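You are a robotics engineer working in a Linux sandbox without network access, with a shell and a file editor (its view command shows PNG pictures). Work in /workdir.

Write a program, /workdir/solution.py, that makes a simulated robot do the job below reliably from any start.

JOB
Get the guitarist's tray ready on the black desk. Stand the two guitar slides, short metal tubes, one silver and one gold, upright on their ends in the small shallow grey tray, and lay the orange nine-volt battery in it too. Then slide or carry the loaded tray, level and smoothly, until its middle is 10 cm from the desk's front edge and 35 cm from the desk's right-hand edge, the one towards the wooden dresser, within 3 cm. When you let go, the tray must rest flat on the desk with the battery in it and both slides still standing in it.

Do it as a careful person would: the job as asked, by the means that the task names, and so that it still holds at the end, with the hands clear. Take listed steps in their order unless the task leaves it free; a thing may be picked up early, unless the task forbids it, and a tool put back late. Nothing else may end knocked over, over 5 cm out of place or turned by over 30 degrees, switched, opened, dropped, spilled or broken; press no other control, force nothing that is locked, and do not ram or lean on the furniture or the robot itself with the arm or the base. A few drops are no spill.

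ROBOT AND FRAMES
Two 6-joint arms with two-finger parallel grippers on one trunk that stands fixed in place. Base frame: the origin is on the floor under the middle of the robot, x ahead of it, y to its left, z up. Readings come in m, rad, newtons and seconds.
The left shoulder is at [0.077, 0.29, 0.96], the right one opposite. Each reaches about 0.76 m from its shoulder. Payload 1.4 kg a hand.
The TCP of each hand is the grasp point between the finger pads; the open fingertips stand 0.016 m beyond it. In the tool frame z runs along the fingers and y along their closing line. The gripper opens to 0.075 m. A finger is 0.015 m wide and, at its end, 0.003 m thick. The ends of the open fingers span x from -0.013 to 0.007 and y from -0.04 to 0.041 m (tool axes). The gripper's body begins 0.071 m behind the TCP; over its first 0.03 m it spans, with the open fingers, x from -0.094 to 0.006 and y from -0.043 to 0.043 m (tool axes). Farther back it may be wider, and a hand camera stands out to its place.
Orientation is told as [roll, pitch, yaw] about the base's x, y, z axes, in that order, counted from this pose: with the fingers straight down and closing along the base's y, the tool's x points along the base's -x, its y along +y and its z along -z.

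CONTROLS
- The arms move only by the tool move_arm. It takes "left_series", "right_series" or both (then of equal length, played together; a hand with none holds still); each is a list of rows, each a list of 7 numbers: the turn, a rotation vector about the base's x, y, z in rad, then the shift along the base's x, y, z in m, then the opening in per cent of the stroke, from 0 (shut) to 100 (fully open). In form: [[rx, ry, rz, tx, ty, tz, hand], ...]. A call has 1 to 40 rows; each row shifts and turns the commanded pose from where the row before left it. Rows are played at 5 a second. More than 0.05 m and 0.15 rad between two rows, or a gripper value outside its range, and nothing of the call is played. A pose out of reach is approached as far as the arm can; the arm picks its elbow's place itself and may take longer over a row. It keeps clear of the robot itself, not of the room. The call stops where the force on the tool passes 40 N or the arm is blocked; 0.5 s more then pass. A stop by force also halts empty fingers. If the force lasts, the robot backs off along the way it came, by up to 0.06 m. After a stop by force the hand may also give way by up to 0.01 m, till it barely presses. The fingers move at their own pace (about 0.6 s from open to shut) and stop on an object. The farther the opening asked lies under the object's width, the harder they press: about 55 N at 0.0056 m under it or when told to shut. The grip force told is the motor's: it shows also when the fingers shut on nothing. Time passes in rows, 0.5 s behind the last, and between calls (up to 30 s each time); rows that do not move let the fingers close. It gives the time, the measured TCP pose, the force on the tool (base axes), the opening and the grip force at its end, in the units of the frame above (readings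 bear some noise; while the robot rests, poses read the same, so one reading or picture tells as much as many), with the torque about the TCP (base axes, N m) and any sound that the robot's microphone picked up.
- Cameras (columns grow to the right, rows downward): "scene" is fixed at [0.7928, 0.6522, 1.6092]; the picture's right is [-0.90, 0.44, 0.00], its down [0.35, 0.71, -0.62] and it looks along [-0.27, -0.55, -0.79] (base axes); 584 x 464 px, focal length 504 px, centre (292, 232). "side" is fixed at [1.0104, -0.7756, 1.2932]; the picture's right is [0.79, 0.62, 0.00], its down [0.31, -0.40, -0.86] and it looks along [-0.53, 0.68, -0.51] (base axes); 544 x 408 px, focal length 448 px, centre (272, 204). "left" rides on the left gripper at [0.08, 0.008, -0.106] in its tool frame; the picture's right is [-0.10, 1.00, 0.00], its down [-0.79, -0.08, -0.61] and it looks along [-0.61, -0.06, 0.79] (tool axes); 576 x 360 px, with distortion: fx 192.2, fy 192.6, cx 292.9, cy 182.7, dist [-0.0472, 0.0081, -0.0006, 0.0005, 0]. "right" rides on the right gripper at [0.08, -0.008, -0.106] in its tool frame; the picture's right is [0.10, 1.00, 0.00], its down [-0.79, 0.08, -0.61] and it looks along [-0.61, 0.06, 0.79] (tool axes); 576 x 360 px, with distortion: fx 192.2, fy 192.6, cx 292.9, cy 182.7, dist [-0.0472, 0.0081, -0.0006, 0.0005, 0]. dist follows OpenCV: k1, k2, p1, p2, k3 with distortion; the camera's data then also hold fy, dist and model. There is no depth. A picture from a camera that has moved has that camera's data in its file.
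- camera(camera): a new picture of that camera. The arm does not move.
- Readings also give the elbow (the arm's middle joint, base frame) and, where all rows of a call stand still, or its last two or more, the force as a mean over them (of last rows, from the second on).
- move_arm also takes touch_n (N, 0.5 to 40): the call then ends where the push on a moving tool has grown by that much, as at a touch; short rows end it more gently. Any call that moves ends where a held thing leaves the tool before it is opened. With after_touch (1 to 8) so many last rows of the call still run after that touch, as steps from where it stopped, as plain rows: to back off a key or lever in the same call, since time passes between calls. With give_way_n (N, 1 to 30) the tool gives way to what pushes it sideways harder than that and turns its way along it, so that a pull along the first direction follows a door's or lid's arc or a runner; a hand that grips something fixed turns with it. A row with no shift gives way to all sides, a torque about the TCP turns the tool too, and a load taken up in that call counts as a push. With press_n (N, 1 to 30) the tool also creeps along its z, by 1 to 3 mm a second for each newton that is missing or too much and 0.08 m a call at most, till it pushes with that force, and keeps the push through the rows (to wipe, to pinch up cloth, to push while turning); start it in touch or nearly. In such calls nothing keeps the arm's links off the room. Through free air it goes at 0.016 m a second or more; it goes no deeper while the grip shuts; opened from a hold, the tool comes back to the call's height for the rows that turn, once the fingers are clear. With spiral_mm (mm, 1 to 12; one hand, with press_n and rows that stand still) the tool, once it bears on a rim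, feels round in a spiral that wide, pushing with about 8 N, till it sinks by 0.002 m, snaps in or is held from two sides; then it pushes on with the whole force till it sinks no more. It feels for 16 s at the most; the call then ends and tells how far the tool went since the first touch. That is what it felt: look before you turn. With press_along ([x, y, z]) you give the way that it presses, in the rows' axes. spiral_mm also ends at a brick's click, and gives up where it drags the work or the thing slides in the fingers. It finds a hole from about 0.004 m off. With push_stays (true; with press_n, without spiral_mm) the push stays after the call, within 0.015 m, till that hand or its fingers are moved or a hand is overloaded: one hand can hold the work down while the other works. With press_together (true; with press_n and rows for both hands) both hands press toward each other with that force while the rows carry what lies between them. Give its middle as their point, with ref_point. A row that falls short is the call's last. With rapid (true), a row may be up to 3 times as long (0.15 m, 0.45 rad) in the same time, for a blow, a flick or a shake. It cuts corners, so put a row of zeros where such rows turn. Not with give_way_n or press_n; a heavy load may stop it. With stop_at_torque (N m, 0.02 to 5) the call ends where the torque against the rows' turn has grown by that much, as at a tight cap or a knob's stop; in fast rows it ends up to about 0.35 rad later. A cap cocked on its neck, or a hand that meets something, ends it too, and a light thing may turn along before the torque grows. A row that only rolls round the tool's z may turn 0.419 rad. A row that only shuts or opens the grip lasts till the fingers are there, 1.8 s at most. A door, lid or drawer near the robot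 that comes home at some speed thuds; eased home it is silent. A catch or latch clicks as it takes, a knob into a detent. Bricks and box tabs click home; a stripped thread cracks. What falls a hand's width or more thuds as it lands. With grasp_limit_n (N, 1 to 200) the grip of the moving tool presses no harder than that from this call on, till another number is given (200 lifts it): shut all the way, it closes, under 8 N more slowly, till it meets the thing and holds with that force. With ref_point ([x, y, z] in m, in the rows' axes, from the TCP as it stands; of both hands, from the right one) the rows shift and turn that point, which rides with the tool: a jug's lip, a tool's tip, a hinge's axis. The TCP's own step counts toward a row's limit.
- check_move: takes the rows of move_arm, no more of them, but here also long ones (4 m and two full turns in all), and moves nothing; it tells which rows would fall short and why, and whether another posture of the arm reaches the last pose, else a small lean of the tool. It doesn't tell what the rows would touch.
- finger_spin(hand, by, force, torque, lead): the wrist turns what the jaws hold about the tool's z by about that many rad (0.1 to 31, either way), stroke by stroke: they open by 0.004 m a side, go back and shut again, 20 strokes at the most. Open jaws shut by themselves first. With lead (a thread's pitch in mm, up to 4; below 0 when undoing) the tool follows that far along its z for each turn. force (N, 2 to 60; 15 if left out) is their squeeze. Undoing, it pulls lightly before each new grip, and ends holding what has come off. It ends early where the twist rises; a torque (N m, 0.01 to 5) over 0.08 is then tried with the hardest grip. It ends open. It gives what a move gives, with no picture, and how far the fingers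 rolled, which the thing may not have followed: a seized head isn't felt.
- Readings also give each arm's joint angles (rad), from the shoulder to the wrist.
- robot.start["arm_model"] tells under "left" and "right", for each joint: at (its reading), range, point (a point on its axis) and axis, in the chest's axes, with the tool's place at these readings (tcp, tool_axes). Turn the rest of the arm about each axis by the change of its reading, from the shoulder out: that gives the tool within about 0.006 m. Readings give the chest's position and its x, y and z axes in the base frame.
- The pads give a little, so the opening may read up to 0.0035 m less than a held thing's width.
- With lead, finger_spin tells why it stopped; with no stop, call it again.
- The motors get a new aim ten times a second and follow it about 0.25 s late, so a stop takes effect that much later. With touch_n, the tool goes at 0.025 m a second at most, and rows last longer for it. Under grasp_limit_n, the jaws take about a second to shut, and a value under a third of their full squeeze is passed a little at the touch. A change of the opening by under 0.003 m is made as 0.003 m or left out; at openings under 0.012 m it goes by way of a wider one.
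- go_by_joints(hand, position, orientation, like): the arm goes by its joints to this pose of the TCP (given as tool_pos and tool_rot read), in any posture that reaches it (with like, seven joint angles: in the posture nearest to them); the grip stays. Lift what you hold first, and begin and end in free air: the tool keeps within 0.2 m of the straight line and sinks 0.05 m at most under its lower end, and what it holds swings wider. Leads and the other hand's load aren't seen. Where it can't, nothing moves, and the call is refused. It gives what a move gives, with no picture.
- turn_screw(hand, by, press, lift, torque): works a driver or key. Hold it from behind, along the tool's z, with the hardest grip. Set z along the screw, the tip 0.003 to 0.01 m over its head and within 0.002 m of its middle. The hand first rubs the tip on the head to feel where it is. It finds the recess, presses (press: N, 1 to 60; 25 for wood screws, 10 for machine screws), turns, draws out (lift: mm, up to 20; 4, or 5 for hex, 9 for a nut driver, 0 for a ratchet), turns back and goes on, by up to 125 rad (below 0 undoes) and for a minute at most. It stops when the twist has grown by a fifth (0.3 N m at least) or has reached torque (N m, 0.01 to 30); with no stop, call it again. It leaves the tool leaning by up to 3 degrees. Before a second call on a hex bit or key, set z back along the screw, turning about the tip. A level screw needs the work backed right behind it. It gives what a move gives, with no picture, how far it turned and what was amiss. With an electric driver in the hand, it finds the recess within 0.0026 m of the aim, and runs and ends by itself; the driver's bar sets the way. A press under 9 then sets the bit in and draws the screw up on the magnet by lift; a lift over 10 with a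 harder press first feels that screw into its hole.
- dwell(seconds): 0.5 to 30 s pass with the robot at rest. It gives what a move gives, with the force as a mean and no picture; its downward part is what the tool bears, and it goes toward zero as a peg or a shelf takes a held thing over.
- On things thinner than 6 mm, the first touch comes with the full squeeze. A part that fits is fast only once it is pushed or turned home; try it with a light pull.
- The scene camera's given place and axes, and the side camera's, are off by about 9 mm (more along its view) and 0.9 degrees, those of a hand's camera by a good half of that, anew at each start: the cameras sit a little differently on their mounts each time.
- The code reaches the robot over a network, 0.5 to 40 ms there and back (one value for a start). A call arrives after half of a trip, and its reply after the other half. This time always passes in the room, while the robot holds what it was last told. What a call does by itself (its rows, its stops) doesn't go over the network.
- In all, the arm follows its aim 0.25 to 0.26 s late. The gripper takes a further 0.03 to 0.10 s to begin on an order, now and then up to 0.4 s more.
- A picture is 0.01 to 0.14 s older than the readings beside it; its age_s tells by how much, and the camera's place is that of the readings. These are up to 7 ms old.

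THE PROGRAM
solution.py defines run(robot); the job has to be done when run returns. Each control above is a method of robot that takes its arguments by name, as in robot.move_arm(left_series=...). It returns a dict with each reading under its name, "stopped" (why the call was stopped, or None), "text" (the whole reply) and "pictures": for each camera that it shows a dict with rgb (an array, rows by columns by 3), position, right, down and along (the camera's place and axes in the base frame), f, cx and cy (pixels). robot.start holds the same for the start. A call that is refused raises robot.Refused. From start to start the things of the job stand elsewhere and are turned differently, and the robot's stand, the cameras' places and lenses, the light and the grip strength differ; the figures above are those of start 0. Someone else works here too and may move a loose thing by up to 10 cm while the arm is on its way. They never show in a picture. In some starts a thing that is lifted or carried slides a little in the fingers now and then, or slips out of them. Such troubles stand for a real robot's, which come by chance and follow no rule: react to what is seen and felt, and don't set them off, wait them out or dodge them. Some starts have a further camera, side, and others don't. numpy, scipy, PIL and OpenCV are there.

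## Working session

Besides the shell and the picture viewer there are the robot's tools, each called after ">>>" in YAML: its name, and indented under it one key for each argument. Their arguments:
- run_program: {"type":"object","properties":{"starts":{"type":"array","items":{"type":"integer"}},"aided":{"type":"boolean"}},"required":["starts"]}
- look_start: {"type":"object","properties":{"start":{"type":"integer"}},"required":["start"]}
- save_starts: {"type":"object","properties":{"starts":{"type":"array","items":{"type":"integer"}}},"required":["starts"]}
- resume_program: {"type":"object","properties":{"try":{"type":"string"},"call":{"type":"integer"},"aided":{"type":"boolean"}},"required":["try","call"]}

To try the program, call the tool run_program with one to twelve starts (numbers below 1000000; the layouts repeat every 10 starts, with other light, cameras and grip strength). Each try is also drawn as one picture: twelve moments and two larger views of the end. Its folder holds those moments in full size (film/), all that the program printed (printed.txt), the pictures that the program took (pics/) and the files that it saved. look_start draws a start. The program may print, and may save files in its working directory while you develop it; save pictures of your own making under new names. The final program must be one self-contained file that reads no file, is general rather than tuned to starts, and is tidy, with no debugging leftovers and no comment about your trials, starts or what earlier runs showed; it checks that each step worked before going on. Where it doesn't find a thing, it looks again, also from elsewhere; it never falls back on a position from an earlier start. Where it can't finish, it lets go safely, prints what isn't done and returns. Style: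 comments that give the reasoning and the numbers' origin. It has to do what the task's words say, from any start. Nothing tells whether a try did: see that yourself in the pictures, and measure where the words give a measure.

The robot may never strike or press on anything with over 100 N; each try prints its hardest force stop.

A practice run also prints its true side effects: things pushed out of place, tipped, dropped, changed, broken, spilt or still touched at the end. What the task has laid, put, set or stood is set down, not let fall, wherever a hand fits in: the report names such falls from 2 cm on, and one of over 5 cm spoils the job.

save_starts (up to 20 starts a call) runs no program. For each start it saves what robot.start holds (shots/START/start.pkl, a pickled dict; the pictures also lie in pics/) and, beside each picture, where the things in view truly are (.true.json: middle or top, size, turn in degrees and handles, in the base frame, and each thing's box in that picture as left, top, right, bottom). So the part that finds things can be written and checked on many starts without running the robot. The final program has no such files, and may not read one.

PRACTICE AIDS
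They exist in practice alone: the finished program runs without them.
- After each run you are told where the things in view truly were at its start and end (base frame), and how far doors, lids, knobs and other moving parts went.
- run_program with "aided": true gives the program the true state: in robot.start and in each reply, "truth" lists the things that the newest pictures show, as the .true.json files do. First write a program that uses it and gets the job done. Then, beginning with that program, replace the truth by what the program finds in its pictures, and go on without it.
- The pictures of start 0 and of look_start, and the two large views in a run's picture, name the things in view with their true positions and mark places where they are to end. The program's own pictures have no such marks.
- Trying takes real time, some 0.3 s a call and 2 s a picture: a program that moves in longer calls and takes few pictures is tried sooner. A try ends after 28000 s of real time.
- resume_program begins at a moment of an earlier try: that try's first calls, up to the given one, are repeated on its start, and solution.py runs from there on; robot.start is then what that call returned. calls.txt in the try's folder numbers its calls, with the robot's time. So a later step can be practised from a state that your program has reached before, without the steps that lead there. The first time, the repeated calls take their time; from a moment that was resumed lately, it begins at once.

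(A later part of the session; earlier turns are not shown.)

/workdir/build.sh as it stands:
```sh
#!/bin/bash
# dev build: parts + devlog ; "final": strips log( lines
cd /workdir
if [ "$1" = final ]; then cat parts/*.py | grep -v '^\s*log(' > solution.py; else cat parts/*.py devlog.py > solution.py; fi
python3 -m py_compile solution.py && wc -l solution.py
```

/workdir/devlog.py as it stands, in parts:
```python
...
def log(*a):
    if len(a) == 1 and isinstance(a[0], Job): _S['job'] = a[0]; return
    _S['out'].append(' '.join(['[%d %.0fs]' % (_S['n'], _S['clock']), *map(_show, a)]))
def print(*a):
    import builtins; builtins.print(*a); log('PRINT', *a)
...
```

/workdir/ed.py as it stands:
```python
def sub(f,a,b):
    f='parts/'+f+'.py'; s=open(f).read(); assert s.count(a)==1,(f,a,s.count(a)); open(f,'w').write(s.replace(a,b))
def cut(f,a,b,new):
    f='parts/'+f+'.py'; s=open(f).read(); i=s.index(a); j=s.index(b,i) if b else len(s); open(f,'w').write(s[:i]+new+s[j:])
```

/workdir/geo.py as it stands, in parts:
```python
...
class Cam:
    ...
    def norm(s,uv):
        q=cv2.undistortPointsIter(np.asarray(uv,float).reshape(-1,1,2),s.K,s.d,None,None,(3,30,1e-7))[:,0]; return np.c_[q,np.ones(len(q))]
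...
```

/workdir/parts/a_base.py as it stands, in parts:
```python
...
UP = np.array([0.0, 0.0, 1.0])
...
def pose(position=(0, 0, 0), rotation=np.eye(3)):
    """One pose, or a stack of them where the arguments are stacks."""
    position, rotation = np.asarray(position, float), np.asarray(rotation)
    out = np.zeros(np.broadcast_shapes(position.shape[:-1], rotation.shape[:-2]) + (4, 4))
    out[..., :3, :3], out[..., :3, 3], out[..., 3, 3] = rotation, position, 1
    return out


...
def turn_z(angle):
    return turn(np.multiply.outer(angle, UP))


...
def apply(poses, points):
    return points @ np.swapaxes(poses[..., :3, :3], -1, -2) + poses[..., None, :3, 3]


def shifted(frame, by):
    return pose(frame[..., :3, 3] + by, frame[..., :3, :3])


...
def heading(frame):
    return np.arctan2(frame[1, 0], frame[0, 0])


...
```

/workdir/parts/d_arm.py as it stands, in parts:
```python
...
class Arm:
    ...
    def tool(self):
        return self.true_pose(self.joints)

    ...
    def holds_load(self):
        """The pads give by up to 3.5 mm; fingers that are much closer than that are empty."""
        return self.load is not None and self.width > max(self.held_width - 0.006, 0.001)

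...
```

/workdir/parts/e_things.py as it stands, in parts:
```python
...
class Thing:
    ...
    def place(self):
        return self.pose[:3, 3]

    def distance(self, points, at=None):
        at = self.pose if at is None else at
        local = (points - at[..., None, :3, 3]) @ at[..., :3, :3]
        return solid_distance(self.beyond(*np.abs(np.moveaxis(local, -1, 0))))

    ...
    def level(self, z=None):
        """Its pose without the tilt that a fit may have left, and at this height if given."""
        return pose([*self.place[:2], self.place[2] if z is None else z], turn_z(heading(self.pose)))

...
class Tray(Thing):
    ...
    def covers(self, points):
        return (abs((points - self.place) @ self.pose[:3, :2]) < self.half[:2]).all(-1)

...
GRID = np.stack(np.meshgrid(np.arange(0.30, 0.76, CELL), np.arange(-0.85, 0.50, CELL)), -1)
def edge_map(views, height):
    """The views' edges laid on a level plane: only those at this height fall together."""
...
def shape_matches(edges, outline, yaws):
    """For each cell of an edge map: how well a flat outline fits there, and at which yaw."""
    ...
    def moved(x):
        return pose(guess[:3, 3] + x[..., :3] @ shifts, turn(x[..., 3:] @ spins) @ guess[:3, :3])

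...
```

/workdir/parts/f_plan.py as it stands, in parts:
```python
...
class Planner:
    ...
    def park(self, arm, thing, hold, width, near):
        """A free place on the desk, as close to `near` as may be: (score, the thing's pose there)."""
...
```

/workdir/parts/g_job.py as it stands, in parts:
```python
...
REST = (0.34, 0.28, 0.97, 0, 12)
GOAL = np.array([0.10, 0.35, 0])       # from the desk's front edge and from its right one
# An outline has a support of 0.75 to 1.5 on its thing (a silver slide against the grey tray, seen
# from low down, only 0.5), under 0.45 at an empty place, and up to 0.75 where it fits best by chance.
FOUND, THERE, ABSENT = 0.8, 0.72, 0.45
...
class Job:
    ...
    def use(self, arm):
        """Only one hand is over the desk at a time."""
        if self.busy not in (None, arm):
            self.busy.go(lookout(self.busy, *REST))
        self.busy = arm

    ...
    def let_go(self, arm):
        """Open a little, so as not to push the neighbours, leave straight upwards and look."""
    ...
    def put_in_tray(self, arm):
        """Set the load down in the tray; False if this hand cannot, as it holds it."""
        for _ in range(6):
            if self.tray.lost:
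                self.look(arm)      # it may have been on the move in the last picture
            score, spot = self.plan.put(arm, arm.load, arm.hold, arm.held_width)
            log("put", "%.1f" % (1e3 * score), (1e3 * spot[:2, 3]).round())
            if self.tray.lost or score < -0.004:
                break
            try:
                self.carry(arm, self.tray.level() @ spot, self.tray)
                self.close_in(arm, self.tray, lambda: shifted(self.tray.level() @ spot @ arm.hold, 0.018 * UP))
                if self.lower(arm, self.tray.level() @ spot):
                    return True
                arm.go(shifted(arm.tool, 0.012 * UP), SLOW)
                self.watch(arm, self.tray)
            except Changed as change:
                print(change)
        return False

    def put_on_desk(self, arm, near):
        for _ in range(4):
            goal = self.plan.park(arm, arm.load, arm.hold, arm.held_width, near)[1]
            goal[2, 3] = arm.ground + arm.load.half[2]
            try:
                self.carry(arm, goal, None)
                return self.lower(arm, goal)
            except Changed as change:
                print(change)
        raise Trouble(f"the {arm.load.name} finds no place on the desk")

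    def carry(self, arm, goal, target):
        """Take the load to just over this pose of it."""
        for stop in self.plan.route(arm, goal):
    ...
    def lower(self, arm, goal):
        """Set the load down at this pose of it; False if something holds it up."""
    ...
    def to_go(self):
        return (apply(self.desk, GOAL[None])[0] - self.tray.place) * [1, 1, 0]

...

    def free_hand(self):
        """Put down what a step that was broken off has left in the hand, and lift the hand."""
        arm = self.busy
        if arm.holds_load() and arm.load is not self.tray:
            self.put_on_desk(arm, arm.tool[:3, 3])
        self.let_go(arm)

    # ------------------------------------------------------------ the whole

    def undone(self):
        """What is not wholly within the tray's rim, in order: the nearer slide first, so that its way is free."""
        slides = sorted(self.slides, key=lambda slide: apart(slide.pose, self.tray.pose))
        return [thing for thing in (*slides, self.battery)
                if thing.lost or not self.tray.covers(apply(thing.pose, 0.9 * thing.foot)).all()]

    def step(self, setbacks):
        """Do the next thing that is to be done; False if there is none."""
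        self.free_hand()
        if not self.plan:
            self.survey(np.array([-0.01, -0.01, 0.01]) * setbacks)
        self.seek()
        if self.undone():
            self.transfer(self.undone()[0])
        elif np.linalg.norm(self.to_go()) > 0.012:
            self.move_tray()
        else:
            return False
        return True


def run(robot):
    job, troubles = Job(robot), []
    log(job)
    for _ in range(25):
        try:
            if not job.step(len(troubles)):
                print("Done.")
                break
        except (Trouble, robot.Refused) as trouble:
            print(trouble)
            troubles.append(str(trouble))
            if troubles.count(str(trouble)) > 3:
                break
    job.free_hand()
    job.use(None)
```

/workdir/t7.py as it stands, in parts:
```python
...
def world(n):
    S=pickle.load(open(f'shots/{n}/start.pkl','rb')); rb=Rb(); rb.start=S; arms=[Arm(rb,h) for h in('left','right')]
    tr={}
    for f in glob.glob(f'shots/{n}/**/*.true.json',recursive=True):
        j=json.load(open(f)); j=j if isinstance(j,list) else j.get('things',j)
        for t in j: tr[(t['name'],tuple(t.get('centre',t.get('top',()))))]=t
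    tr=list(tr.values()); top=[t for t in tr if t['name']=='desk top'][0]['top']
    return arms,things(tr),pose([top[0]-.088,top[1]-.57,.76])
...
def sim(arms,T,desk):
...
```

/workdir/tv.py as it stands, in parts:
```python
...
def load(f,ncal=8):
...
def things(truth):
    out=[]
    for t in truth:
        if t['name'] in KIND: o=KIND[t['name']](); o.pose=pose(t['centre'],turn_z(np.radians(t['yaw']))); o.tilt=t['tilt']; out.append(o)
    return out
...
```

```bash
cd /workdir && grep -v '\] see' runs/011_start13/dev.txt | cut -c1-200; grep '\] see' runs/011_start13/dev.txt | tail -8 | cut -c1-160; for d in runs/010* runs/011*; do python3 - $d <<'E'
import pickle,sys,numpy as np,re
d=sys.argv[1]; s,l=pickle.load(open(d+'/log.pkl','rb'))
T=[t for t in s['truth'] if t['name']=='desk top']
line=[x for x in open(d+'/dev.txt') if '] desk' in x][-1]
c=np.array(re.search(r'desk \[(.*?)\]',line).group(1).split(),float)
top=np.array(T[0].get('top',T[0].get('centre')))
tr=[t for n,k,r in l for t in (r.get('truth') or []) if t['name']=='cell tray'][-1]
print(d, (1e3*(c-[top[0]-.088,top[1]-.57,.76])).round(), line.split(']')[-1].strip(), 'end', (1e3*(np.array(tr['centre'])[:2]-[top[0]+.012,top[1]-.22])).round())
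E
done
```

```text
[17 22s] calib left 1.26 780 [ 0.  -0.2 -0.1  0.7 -0.5 -0.5]
[34 46s] calib right 0.95 862 [ 0.  -0.1  0.   3.1  0.8 -0.5]
[34 46s] desk [ 0.458 -0.588  0.753] 1.0 0.79
[34 46s] find tray(558 -3 761|90) err(3 2 -6) tilt 0 True 1.08 16
[34 46s] find slide(556 95 781|0) err(1 1 -4) tilt 0 True 1.43 16
[34 46s] find slide(560 217 781|0) err(-0 3 -4) tilt 0 True 1.40 16
[34 46s] find battery(544 278 761|33) err(3 1 -7) tilt 0 True 1.18 16
[34 46s] transfer slide direct 4.9 pick 6.4 put 5.8 right
[38 71s] close_in 2.6
[41 73s] close_in 1.4
[43 75s] close_in 1.9
[44 77s] grip slide(555 92 781|-24) err(-0 -1 -4) tilt 0 width 23.8
[44 77s] put 7.2 [-36. -12.]
[47 80s] held 1.07 0.51 [ 1.6 -0.7  0.4] 0.0
[49 81s] held 0.96 0.52 [ 0.2 -0.1 -0.1] 0.0
[52 86s] held 0.73 0.51 [ 0.5  0.1 -0. ] 0.0
[57 90s] held 0.80 0.51 [-0.4 -0.1 -0.2] 0.0
[57 90s] close_in 4.2
[60 92s] held 0.73 0.51 [ 0.8 -0.6 -0.2] 0.0
[60 92s] close_in 2.6
[62 95s] lower [-0.1 -0.5  1.7]
[64 97s] lowered [-0.7  0.6  0.4]
[69 103s] transfer slide direct 4.3 pick 7.0 put 4.3 left
[72 110s] close_in 2.1
[74 112s] close_in 1.3
[75 114s] grip slide(561 212 780|-12) err(1 -2 -5) tilt 1 width 24.3
[75 114s] put 6.6 [-15.  15.]
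[78 116s] held 1.26 0.51 [-0.1  0.5  1.5] 0.0
[80 121s] held 1.23 0.51 [ 0.8 -0.6 -1. ] 0.0
[80 121s] find slide(568 -43 787|-36) err(-1 -4 -2) tilt 0 False 0.82 1
[82 123s] held 1.41 0.51 [ 0.4 -0.3 -0.1] 0.0
[84 125s] held 1.24 0.52 [-0.1  0.3  0.1] 0.0
[89 129s] held 1.16 0.50 [ 0. -0. -0.] 0.0
[89 129s] close_in 2.3
[91 132s] lower [-0.  -0.1  0.7]
[93 135s] lowered [-0.6  0.9  0.4]
[98 141s] transfer battery direct 4.5 pick 7.4 put 4.5 left
[101 150s] close_in 3.5
[103 151s] close_in 1.1
[105 153s] close_in 1.7
[106 155s] grip battery(547 282 763|34) err(7 4 -6) tilt 0 width 25.3
[106 155s] put 7.1 [27. -0.]
[108 156s] held 1.79 0.34 [0.5 0.7 2.2] 0.0
[110 164s] held 1.40 0.34 [ 0.5 -0.4 -0.5] 0.0
[110 164s] find slide(571 -40 786|-35) err(2 -1 -3) tilt 0 False 0.80 1
[112 166s] held 1.56 0.34 [-0.2  0.2  0.1] 0.0
[112 166s] find slide(572 -43 785|-36) err(3 -4 -4) tilt 0 False 0.80 1
[114 168s] held 1.43 0.34 [-0.2 -0.4  0. ] 0.0
[117 170s] held 1.50 0.34 [-0.  -0.2 -0. ] 0.0
[117 170s] close_in 1.7
[120 174s] lower [ 0.9 -0.8  2.7]
[122 176s] lowered [-0.3  0.6  1. ]
[127 181s] pinch [('left', 1, -1000.3), ('left', 0.7, 1.2), ('left', 0.4, -0.1), ('right', 1, 6.1), ('right', 0.7, 3.1), ('right', 0.4, 0.1)]
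[131 192s] close_in 5.1
[133 193s] close_in 1.0
[135 195s] close_in 3.9
[137 196s] close_in 0.9
[138 198s] grip tray(567 -5 761|90) err(12 -1 -6) tilt 0 width 2.2
[139 206s] dragged width 2.2
[144 212s] PRINT Done.
[145 215s] PRINT cpu 26.2
[135 195s] see battery(563 25 766|-22) err(10 2 -6) tilt 0 1.10 0.54
[137 196s] see tray(567 -5 761|90) err(12 -0 -6) tilt 0 1.02 0.55
[137 196s] see slide(541 -24 783|-36) err(2 -3 -6) tilt 0 0.89 0.39
[137 196s] see battery(563 26 766|-22) err(10 3 -6) tilt 0 1.17 0.52
[144 212s] see tray(544 -231 758|91) err(4 -0 -9) tilt 0 0.91 0.73
[144 212s] see slide(553 -265 783|-35) err(-1 -1 -6) tilt 0 0.76 0.83
[144 212s] see slide(523 -249 783|-35) err(-1 -2 -6) tilt 0 0.86 0.86
[144 212s] see battery(541 -203 763|-18) err(3 0 -9) tilt 0 1.17 0.89
runs/010_start0 [ 5. -7. -6.] 0.0 0.84 end [ 3. -4.]
runs/010_start11 [ 5.  1. -3.] 0.0 0.62 end [6. 5.]
runs/010_start14 [ 1.  3. -4.] 0.0 0.84 end [-1.  8.]
runs/010_start5 [ 1.  3. -2.] 0.0 0.63 end [0. 8.]
runs/011_start10 [ 7. -5. -6.] 1.0 0.83 end [-3. -2.]
runs/011_start12 [-1. -5. -8.] 0.0 0.62 end [-2. -4.]
runs/011_start13 [ 1. -3. -7.] 1.0 0.79 end [-17.   4.]
runs/011_start15 [ 1.  1. -4.] 0.0 0.53 end [-2.  6.]
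runs/011_start16 [ 3. -1. -5.] 1.0 0.67 end [-6.  7.]
runs/011_start17 [-7.  3. -1.] 0.0 0.64 end [-9.  6.]
runs/011_start18 [-1.  1. -5.] 0.0 0.67 end [-2.  2.]
runs/011_start19 [ 5.  1. -3.] 0.0 0.63 end [4. 3.]
```

```bash
cd /workdir && cat tv.py t7.py; cat ed.py; ls runs | tail -30 | tr '\n' ' '; ls shots | tr '\n' ' '
```

```text
import pickle,glob,sys,time,os
for f in sorted(glob.glob('parts/*.py')): exec(open(f).read())
np.set_printoptions(suppress=True,linewidth=200,precision=1)
class Rb: pass
def load(f,ncal=8):
    S,log=pickle.load(open(f,'rb')); rb=Rb(); rb.start=S
    arms={h:Arm(rb,h) for h in('left','right')}; V={h:[] for h in arms}
    for idx,(n,k,r) in enumerate(log):
        if n in('move_arm','dwell'):
            for a in arms.values(): a.take(r)
        elif n=='camera' and k['camera'] in arms:
            v=View(arms[k['camera']],r['pictures'][k['camera']]); v.n=idx+1; v.truth=r.get('truth'); v.rgb=r['pictures'][k['camera']]['rgb']; V[k['camera']].append(v)
    c=f.replace('log.pkl','cal.pkl')
    if not os.path.exists(c):
        for h,a in arms.items():
            if len(V[h])>=ncal: fit_mount(a,V[h][:ncal]); fit_joints(a,V[h][:ncal])
        pickle.dump({h:(a.mount,a.offsets) for h,a in arms.items()},open(c,'wb'))
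    for h,(m,o) in pickle.load(open(c,'rb')).items(): arms[h].mount,arms[h].offsets=m,o
    return arms,V,S
KIND={'guitar slide':Slide,'cell tray':Tray,'nine volt battery':Battery}
def things(truth):
    out=[]
    for t in truth:
        if t['name'] in KIND: o=KIND[t['name']](); o.pose=pose(t['centre'],turn_z(np.radians(t['yaw']))); o.tilt=t['tilt']; out.append(o)
    return out
log=lambda *a:None
from tv import *
import tv,json
tv.log=print if len(sys.argv)>2 else (lambda *a:None)
def world(n):
    S=pickle.load(open(f'shots/{n}/start.pkl','rb')); rb=Rb(); rb.start=S; arms=[Arm(rb,h) for h in('left','right')]
    tr={}
    for f in glob.glob(f'shots/{n}/**/*.true.json',recursive=True):
        j=json.load(open(f)); j=j if isinstance(j,list) else j.get('things',j)
        for t in j: tr[(t['name'],tuple(t.get('centre',t.get('top',()))))]=t
    tr=list(tr.values()); top=[t for t in tr if t['name']=='desk top'][0]['top']
    return arms,things(tr),pose([top[0]-.088,top[1]-.57,.76])
def desc(t): return 'y%.0f l%.0f'%(np.degrees(wrap(heading(t)+np.pi)),np.degrees(np.arccos(-t[2,2])))
def sim(arms,T,desk):
    tray=[t for t in T if t.name=='tray'][0]; tray.pose=tray.pose@pose(rotation=turn_z(np.pi*(tray.pose[1,0]<0))); P=Planner(desk,tray,T); out=[]
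    for k in range(8):
        todo=[t for t in T if t is not tray and not tray.covers(t.place[None])[0]]
        if not todo: break
        th=min(todo,key=lambda t:(t.name!='slide',np.linalg.norm(t.place-tray.place)))
        arm,hold,w,to=P.transfer(arms,th); s1,t1=P.pick(arm,th,hold,w)
        if to is None: s2,g=P.put(arm,th,hold,w); loc=g[:2,3]*1e3; g=tray.level()@g
        else: s2,g=P.park(arm,th,hold,w,to.points[0]); loc='RELAY'
        fa=Rb(); fa.load,fa.hold,fa.held_width,fa.tool=th,hold,w,t1; r=P.route(fa,g); th.passed_on=to is not None
        print('  ',th.name[0],arm.side[0],'w%.0f'%(w*1e3),'%.1f'%(s1*1e3),'>',desc(g@hold),'%.1f'%(s2*1e3),loc,len(r),'OVER'*int(max(x[2,3] for x in r)>r[-1][2,3]+.02),end=';'); th.pose=g
    goal=apply(desk,np.array([[.1,.35,0]]))[0]
    for k in range(3):
        sh=(goal-tray.place)*[1,1,0]
        if np.linalg.norm(sh)<.01: break
        arm,hold,share=P.pinch(arms,sh); t=tray.level()@hold; print('   pinch',arm.side,desc(t),hold[:2,3]*1e3,share,'clear %.1f'%(1e3*P.clearance(t[None],.0126,P.others(tray))[0]))
        for o in T: o.pose=shifted(o.pose,sh*share)
if __name__=='__main__':
  for n in eval(sys.argv[1]):
    t=time.time(); arms,T,desk=world(n); print(n,[(o.name[0],(o.place[:2]*1e3).round().astype(int).tolist()) for o in T])
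    try: sim(arms,T,desk)
    except Trouble as e: print('  TROUBLE',e)
    print('   %.0fs'%(time.time()-t))
def sub(f,a,b):
    f='parts/'+f+'.py'; s=open(f).read(); assert s.count(a)==1,(f,a,s.count(a)); open(f,'w').write(s.replace(a,b))
def cut(f,a,b,new):
    f='parts/'+f+'.py'; s=open(f).read(); i=s.index(a); j=s.index(b,i) if b else len(s); open(f,'w').write(s[:i]+new+s[j:])
004_start3 004_start4 004_start5 004_start7 004_start8 005_start3 006_start3 007_start3 008_start0 008_start5 008_start8 009_start1 009_start2 009_start4 009_start5 009_start6 009_start7 009_start9 010_start0 010_start11 010_start14 010_start5 011_start10 011_start12 011_start13 011_start15 011_start16 011_start17 011_start18 011_start19 0 1 10 11 12 13 14 15 16 17 18 19 2 3 4 5 6 7 8 9 
```

View /workdir/start0/pics/000_scene.png

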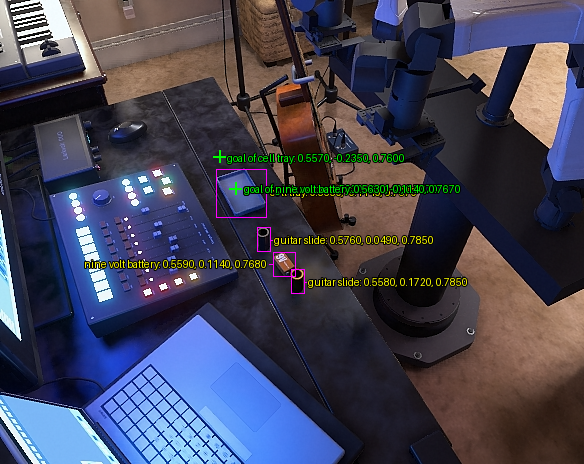

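```bash
cd /workdir && cat > tmp/e1.py <<'E'
from ed import *
cut('g_job','''    def free_hand(self):''','''    # ------------------------------------------------------------ the whole''','''    def free_hand(self):
        """Put down what a step that was broken off has left in the hand, and lift the hand."""
        arm = self.busy
        if arm.holds_load() and arm.load is not self.tray:
            self.put_on_desk(arm, arm.tool[:3, 3])
        self.let_go(arm)

    def free_hand_here(self):
        """The last resort: set the load down on whatever lies straight under it."""
        arm = self.busy
        if arm.holds_load():
            self.lower(arm, arm.load.level(arm.ground + arm.load.half[2]))
        self.let_go(arm)

''')
cut('g_job','''def run(robot):''',None,'''def run(robot):
    job, troubles = Job(robot), []
    log(job)
    for _ in range(25):        # the job takes four steps if nothing goes wrong
        try:
            if not job.step(len(troubles)):
                break
        except (Trouble, robot.Refused) as trouble:
            print(trouble)
            troubles.append(str(trouble))
            if troubles.count(str(trouble)) > 3:
                break
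    for free_hand in (job.free_hand, job.free_hand_here):
        try:
            free_hand()
            job.use(None)
            break
        except (Trouble, robot.Refused) as trouble:
            print(trouble)
    print(job.report())
''')
sub('g_job','''        else:
            return False
        return True
''','''        else:
            return False
        return True

    def report(self):
        if not self.plan:
            return "Not done: nothing is in the tray, and the tray has not been moved."
        missing = [f"a {thing.name} is not seen in the tray" for thing in self.undone()]
        off = np.linalg.norm(self.to_go())
        if self.tray.lost or off > TOLERANCE:
            missing.append("the tray is not at its place")
        if missing:
            return f"Not done: {'; '.join(missing)}."
        return f"Done: the loaded tray stands {100 * off:.1f} cm from its place."
''')
sub('g_job','''GOAL = np.array([0.10, 0.35, 0])       # from the desk's front edge and from its right one
''','''GOAL = np.array([0.10, 0.35, 0])       # from the desk's front edge and from its right one
TOLERANCE = 0.03
''')
sub('g_job','''        elif np.linalg.norm(self.to_go()) > 0.012:
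''','''        elif np.linalg.norm(self.to_go()) > TOLERANCE / 3:       # the rest is for the eye's error
''')
sub('g_job','''            goal = self.plan.park(arm, arm.load, arm.hold, arm.held_width, near)[1]
''','''            score, goal = self.plan.park(arm, arm.load, arm.hold, arm.held_width, near)
            if score < -0.02:
                break
''')
E
python3 tmp/e1.py 2>&1 || PYTHONPATH=. python3 tmp/e1.py
cat > t13.py <<'E'
from tv import *
def corner(views,height,limit,L,step=1):
    along = np.linspace(0.006, 0.16, 60)[:, None]; far=np.linspace(0.006,L,int(L/.0053))[:,None]
    x, y, _ = np.eye(3)
    points = np.concatenate([along * x, far * y, far[::2] * y + 0.008 * x, -along[:30:2] * y])
    tangents = np.repeat([x, y, x, x], [60, len(far), len(far[::2]), 15], axis=0)
    score, yaw = shape_matches(edge_map(views, height), (points, tangents), np.radians(np.arange(-12, 12.1,step)))
    best = np.argmax(score * (GRID < limit[:2]).all(2))
    return pose([*GRID.reshape(-1, 2)[best], height], turn_z(yaw.flat[best])), score.flat[best]
import re
for d in sorted(glob.glob('runs/009*')+glob.glob('runs/01[01]*')):
    arms,V,S=load(d+'/log.pkl'); top=[t for t in S['truth'] if t['name']=='desk top'][0]['top']; goal=np.array([top[0]+.012,top[1]-.22])
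    line=[x for x in open(d+'/dev.txt') if '] desk' in x][-1]; h=float(re.search(r'desk \[(.*?)\]',line).group(1).split()[2])
    tray=[t for t in things(S['truth']) if t.name=='tray'][0]; o=[]
    for L,st in((.16,1),(.38,.5)):
        t=time.time(); c,s=corner(V['right'][:8],h,tray.place-.03,L,st); o+=[(1e3*(apply(c,GOAL[None])[0,:2]-goal)).round(),round(np.degrees(heading(c)),1),'%.2f %.1fs |'%(s,time.time()-t)]
    print(d[5:],*o)
E
python3 t13.py
```

```text
009_start1 [5. 1.] 0.0 0.61 0.7s | [ 2. -0.] 0.5 0.71 1.5s |
009_start2 [-1.  5.] 0.0 0.73 0.5s | [1. 5.] 0.0 0.77 1.4s |
009_start4 [-1.  1.] 0.0 0.77 0.5s | [1. 1.] 0.0 0.78 1.4s |
009_start5 [ 3. -1.] 0.0 0.61 0.5s | [ 3. -1.] 0.0 0.70 1.7s |
009_start6 [-3. -1.] 1.0 0.85 0.5s | [ 1. -1.] 0.0 0.89 1.5s |
009_start7 [-1.  9.] 1.0 0.65 0.5s | [2. 8.] 0.5 0.68 1.5s |
009_start9 [ 5. -3.] 0.0 0.73 0.6s | [ 2. -2.] 0.5 0.72 1.7s |
010_start0 [ 5. -7.] 0.0 0.84 0.6s | [ 5. -7.] 0.0 0.97 1.6s |
010_start11 [5. 1.] 0.0 0.60 0.5s | [2. 2.] 0.5 0.69 1.5s |
010_start14 [1. 3.] 0.0 0.83 0.6s | [1. 3.] 0.0 0.88 1.5s |
010_start5 [1. 3.] 0.0 0.63 0.5s | [1. 3.] 0.0 0.73 1.5s |
011_start10 [ 1. -3.] 1.0 0.85 0.5s | [ 5. -3.] 0.0 0.95 1.5s |
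011_start12 [-1. -5.] 0.0 0.62 0.5s | [ 2. -4.] -0.5 0.68 1.5s |
011_start13 [-5. -1.] 1.0 0.79 0.6s | [ 1. -1.] 0.0 0.85 1.5s |
011_start15 [1. 1.] 0.0 0.54 0.6s | [1. 1.] 0.0 0.62 1.5s |
011_start16 [-3.  1.] 1.0 0.68 0.6s | [-0. -0.] 0.5 0.75 1.7s |
011_start17 [-1.  5.] 1.0 0.63 0.6s | [3. 3.] 0.0 0.69 1.6s |
011_start18 [-1. -1.] 0.0 0.66 0.6s | [1. 1.] 0.0 0.69 1.6s |
011_start19 [ 5. -1.] 0.0 0.63 0.6s | [8. 0.] -0.5 0.65 1.5s |
```

```bash
cd /workdir && cat > tmp/e2.py <<'E'
from ed import *
sub('e_things','''    along = np.linspace(0.006, 0.16, 60)[:, None]
    x, y, _ = np.eye(3)
    points = np.concatenate([along * x, along[::2] * y, along[::4] * y + 0.008 * x, -along[:30:2] * y])
    tangents = np.repeat([x, y, x, x], [60, 30, 15, 15], axis=0)
    score, yaw = shape_matches(edge_map(views, height), (points, tangents), np.radians(np.arange(-12, 13)))
''','''    x, y, _ = np.eye(3)
    side = np.linspace(0.006, 0.16, 60)[:, None]
    front = np.linspace(0.006, 0.38, 70)[:, None]        # as far as the tray's goal
    points = np.concatenate([side * x, front * y, front[::2] * y + 0.008 * x, -front[:15] * y])
    tangents = np.repeat([x, y, x, x], [60, 70, 35, 15], axis=0)
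    yaws = np.radians(np.arange(-12, 12.1, 0.5))
    score, yaw = shape_matches(edge_map(views, height), (points, tangents), yaws)
''')
E
PYTHONPATH=. python3 tmp/e2.py
cat > t14.py <<'E'
from t7 import *
rng=np.random.default_rng(int(sys.argv[1]))
for k in range(20):
    n=k%10; arms,T,desk=world(n)
    while True:
        o=T[rng.integers(4)]; a=rng.uniform(0,7); d=rng.uniform(.04,.1)*np.array([np.cos(a),np.sin(a),0]); p=shifted(o.pose,d)
        f=apply(p,o.foot); loc=apply(np.linalg.inv(desk),f)
        if loc[:,0].min()>.01 and loc[:,0].max()<.19 and min(x.distance(f+.004*UP).min() for x in T if x is not o)>.008 and not any(x.name=='tray' and x is not o and x.covers(f).any() for x in T): break
    o.pose=p; print(n,o.name,(1e3*d[:2]).round(),(1e3*o.place[:2]).round(),'depth %.0f'%(1e3*loc[:,0].mean()),end=' ')
    try: sim(arms,T,desk)
    except Trouble as e: print('  TROUBLE',e)
    print()
E
python3 t14.py 1 | grep -v '^$' | sed 's/  */ /g' | cut -c1-260
```

```text
0 tray [45. 18.] [608. -96.] depth 151 s r w25 8.0 > y36 l43 7.6 [-39. -12.] 4 ; s l w25 8.0 > y-42 l48 4.1 [-9. 15.] 7 ; b l w26 6.1 > y-12 l48 2.8 [30. 3.] 4 ; pinch right y0 l43 [ 61.2 -10.5] 1 clear 6.9
1 slide [55. 21.] [558. 149.] depth 151 s r w25 8.0 > y42 l33 7.6 [-39. -12.] 4 ; s l w25 8.0 > y-42 l48 7.5 [-21. 15.] 4 ; b l w26 7.5 > y-36 l38 7.2 [21. -0.] 4 ; pinch right y0 l18 [61.2 -5.5] 1 clear 9.9
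2 battery [ 57. -30.] [530. 276.] depth 123 s r w25 8.0 > y48 l28 7.6 [-39. -12.] 3 ; s r w25 8.0 > y-30 l38 6.7 [-21. 15.] 4 ; b l w26 6.3 > y-36 l43 7.1 [21. -0.] 4 ; pinch right y0 l13 [61.2 -6.2] 1 clear 10.5
3 tray [-32. -27.] [523. -32.] depth 66 s l w25 8.0 > y-48 l38 7.8 [-39. -12.] 4 ; s l w25 8.0 > y-36 l28 7.3 [-21. 15.] 4 ; b l w26 7.7 > y-24 l28 7.8 [24. -0.] 4 ; pinch right y0 l33 [61.2 -3.6] 1 clear 8.9
4 slide [38. 52.] [543. 145.] depth 136 s l w25 8.0 > y-48 l33 7.8 [-39. -12.] 5 ; s l w25 8.0 > y-36 l23 7.4 [-21. 15.] 3 ; b l w26 8.0 > y-12 l18 7.8 [27. -0.] 4 ; pinch right y0 l38 [ 61.2 -11.1] 1 clear 9.6
5 slide [-26. 64.] [485. 55.] depth 78 s r w25 7.4 > y48 l23 7.7 [-39. -12.] 4 ; s l w25 8.0 > y-42 l43 7.5 [-21. 15.] 4 ; b l w26 8.0 > y-24 l38 7.7 [24. -0.] 4 ; pinch right y0 l13 [61.2 -6.2] 1 clear 10.8
6 battery [82. 54.] [525. 316.] depth 118 s r w25 7.3 > y42 l33 7.6 [-39. -12.] 3 ; s l w25 8.0 > y-42 l43 7.5 [-21. 15.] 4 ; b l w26 7.0 > y-24 l38 7.7 [24. -0.] 4 ; pinch right y0 l18 [61.2 -5.5] 1 clear 10.4
7 slide [-45. -34.] [457. -37.] depth 50 s r w25 8.0 > y-30 l8 7.8 [-39. -12.] 4 ; s r w25 7.6 > y-30 l28 7.1 [-21. 15.] 4 ; b l w26 6.3 > y-36 l43 7.6 [21. -0.] 4 ; pinch right y0 l8 [61.2 -6.9] 1 clear 11.0
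8 slide [42. 89.] [550. 179.] depth 143 s r w25 8.0 > y48 l23 7.7 [-39. -12.] 4 ; s l w25 8.0 > y-48 l48 4.7 [-12. 12.] 4 ; b l w26 7.8 > y-24 l48 4.4 [27. -0.] 4 ; pinch right y0 l13 [61.2 -6.2] 1 clear 8.4
9 slide [ 51. -58.] [556. 86.] depth 149 s r w25 8.0 > y48 l28 7.6 [-39. -12.] 4 ; s l w25 8.0 > y-42 l43 7.5 [-21. 15.] 3 ; b l w26 7.0 > y-24 l38 7.7 [24. -0.] 4 ; pinch right y0 l18 [61.2 -5.5] 1 clear 10.4
0 battery [69. 20.] [628. 134.] depth 171 s r w25 8.0 > y36 l43 7.6 [-39. -12.] 4 ; s l w25 8.0 > y-42 l48 7.4 [-21. 15.] 4 ; b l w48 7.5 > y-30 l33 -8.4 RELAY 2 ; b r w26 7.9 > y-12 l28 7.5 [27. -0.] 4 ; pinch right y0 l28 [61.2 -4.2] 1 clear 8.8
1 battery [-44. -3.] [456. 296.] depth 49 s r w25 8.0 > y42 l33 7.6 [-39. -12.] 4 ; s l w25 8.0 > y-42 l48 7.5 [-21. 15.] 4 ; b l w26 7.4 > y-36 l38 7.2 [21. -0.] 4 ; pinch right y0 l18 [61.2 -5.5] 1 clear 9.9
2 slide [-22. 88.] [476. 210.] depth 69 s r w25 8.0 > y48 l28 7.6 [-39. -12.] 3 ; s r w25 7.6 > y-24 l48 6.4 [-21. 15.] 4 ; b l w26 6.3 > y-36 l43 7.1 [21. -0.] 4 ; pinch right y0 l13 [61.2 -6.2] 1 clear 10.5
3 slide [-77. -36.] [483. 178.] depth 26 s l w25 8.0 > y-36 l38 7.5 [-36. -12.] 3 ; s l w25 8.0 > y-30 l33 7.0 [-18. 15.] 5 ; b l w26 7.7 > y-30 l28 7.2 [24. -0.] 4 ; pinch right y0 l48 [-61.2 21.9] 1 clear 9.0
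4 slide [45. 77.] [548. 237.] depth 141 s l w25 8.0 > y-48 l33 7.8 [-39. -12.] 3 ; s l w25 8.0 > y-36 l23 7.4 [-21. 15.] 3 ; b l w26 8.0 > y-12 l18 7.8 [27. -0.] 4 ; pinch right y0 l38 [ 61.2 -11.1] 1 clear 9.6
5 slide [ 37. -36.] [548. -45.] depth 141 s r w25 7.7 > y48 l23 7.7 [-39. -12.] 5 ; s l w25 8.0 > y-42 l43 7.5 [-21. 15.] 4 ; b l w26 8.0 > y-24 l38 7.7 [24. -0.] 4 ; pinch right y0 l13 [61.2 -6.2] 1 clear 10.8
6 slide [ 40. -32.] [546. 125.] depth 139 s r w25 7.3 > y42 l33 7.6 [-39. -12.] 3 ; s l w25 8.0 > y-42 l43 7.5 [-21. 15.] 4 ; b l w26 7.1 > y-24 l38 7.7 [24. -0.] 4 ; pinch right y0 l18 [61.2 -5.5] 1 clear 10.4
7 slide [ 68. -10.] [570. -13.] depth 163 s r w25 8.0 > y42 l33 7.5 [-39. -12.] 6 ; s r w25 7.6 > y-30 l28 7.1 [-21. 15.] 4 ; b l w26 6.3 > y-36 l43 7.6 [21. -0.] 4 ; pinch right y0 l8 [61.2 -6.9] 1 clear 11.0
8 tray [ 29. -85.] [ 554. -268.] depth 147 s r w25 8.0 > y-42 l23 7.6 [-39. -12.] 4 ; s r w25 7.8 > y-30 l33 7.2 [-21. 15.] 4 ; b l w26 7.9 > y-48 l38 -4.6 RELAY 2 ; b r w26 7.9 > y-12 l13 7.9 [27. -0.] 5 ; pinch right y0 l13 [61.2 1.8] 1 clear 8.2
9 battery [ 5. 78.] [475. 330.] depth 68 s r w25 8.0 > y48 l28 7.6 [-39. -12.] 4 ; s l w25 8.0 > y-42 l43 7.5 [-21. 15.] 3 ; b l w26 7.2 > y-24 l38 7.7 [24. -0.] 4 ; pinch right y0 l18 [61.2 -5.5] 1 clear 10.4
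```

```bash
cd /workdir && python3 - <<'E'
from ed import *
sub('g_job','''            if score < -0.02:
                break''','''            if score < -0.03:
                break''')
E
./build.sh
```

```text
1277 solution.py
```

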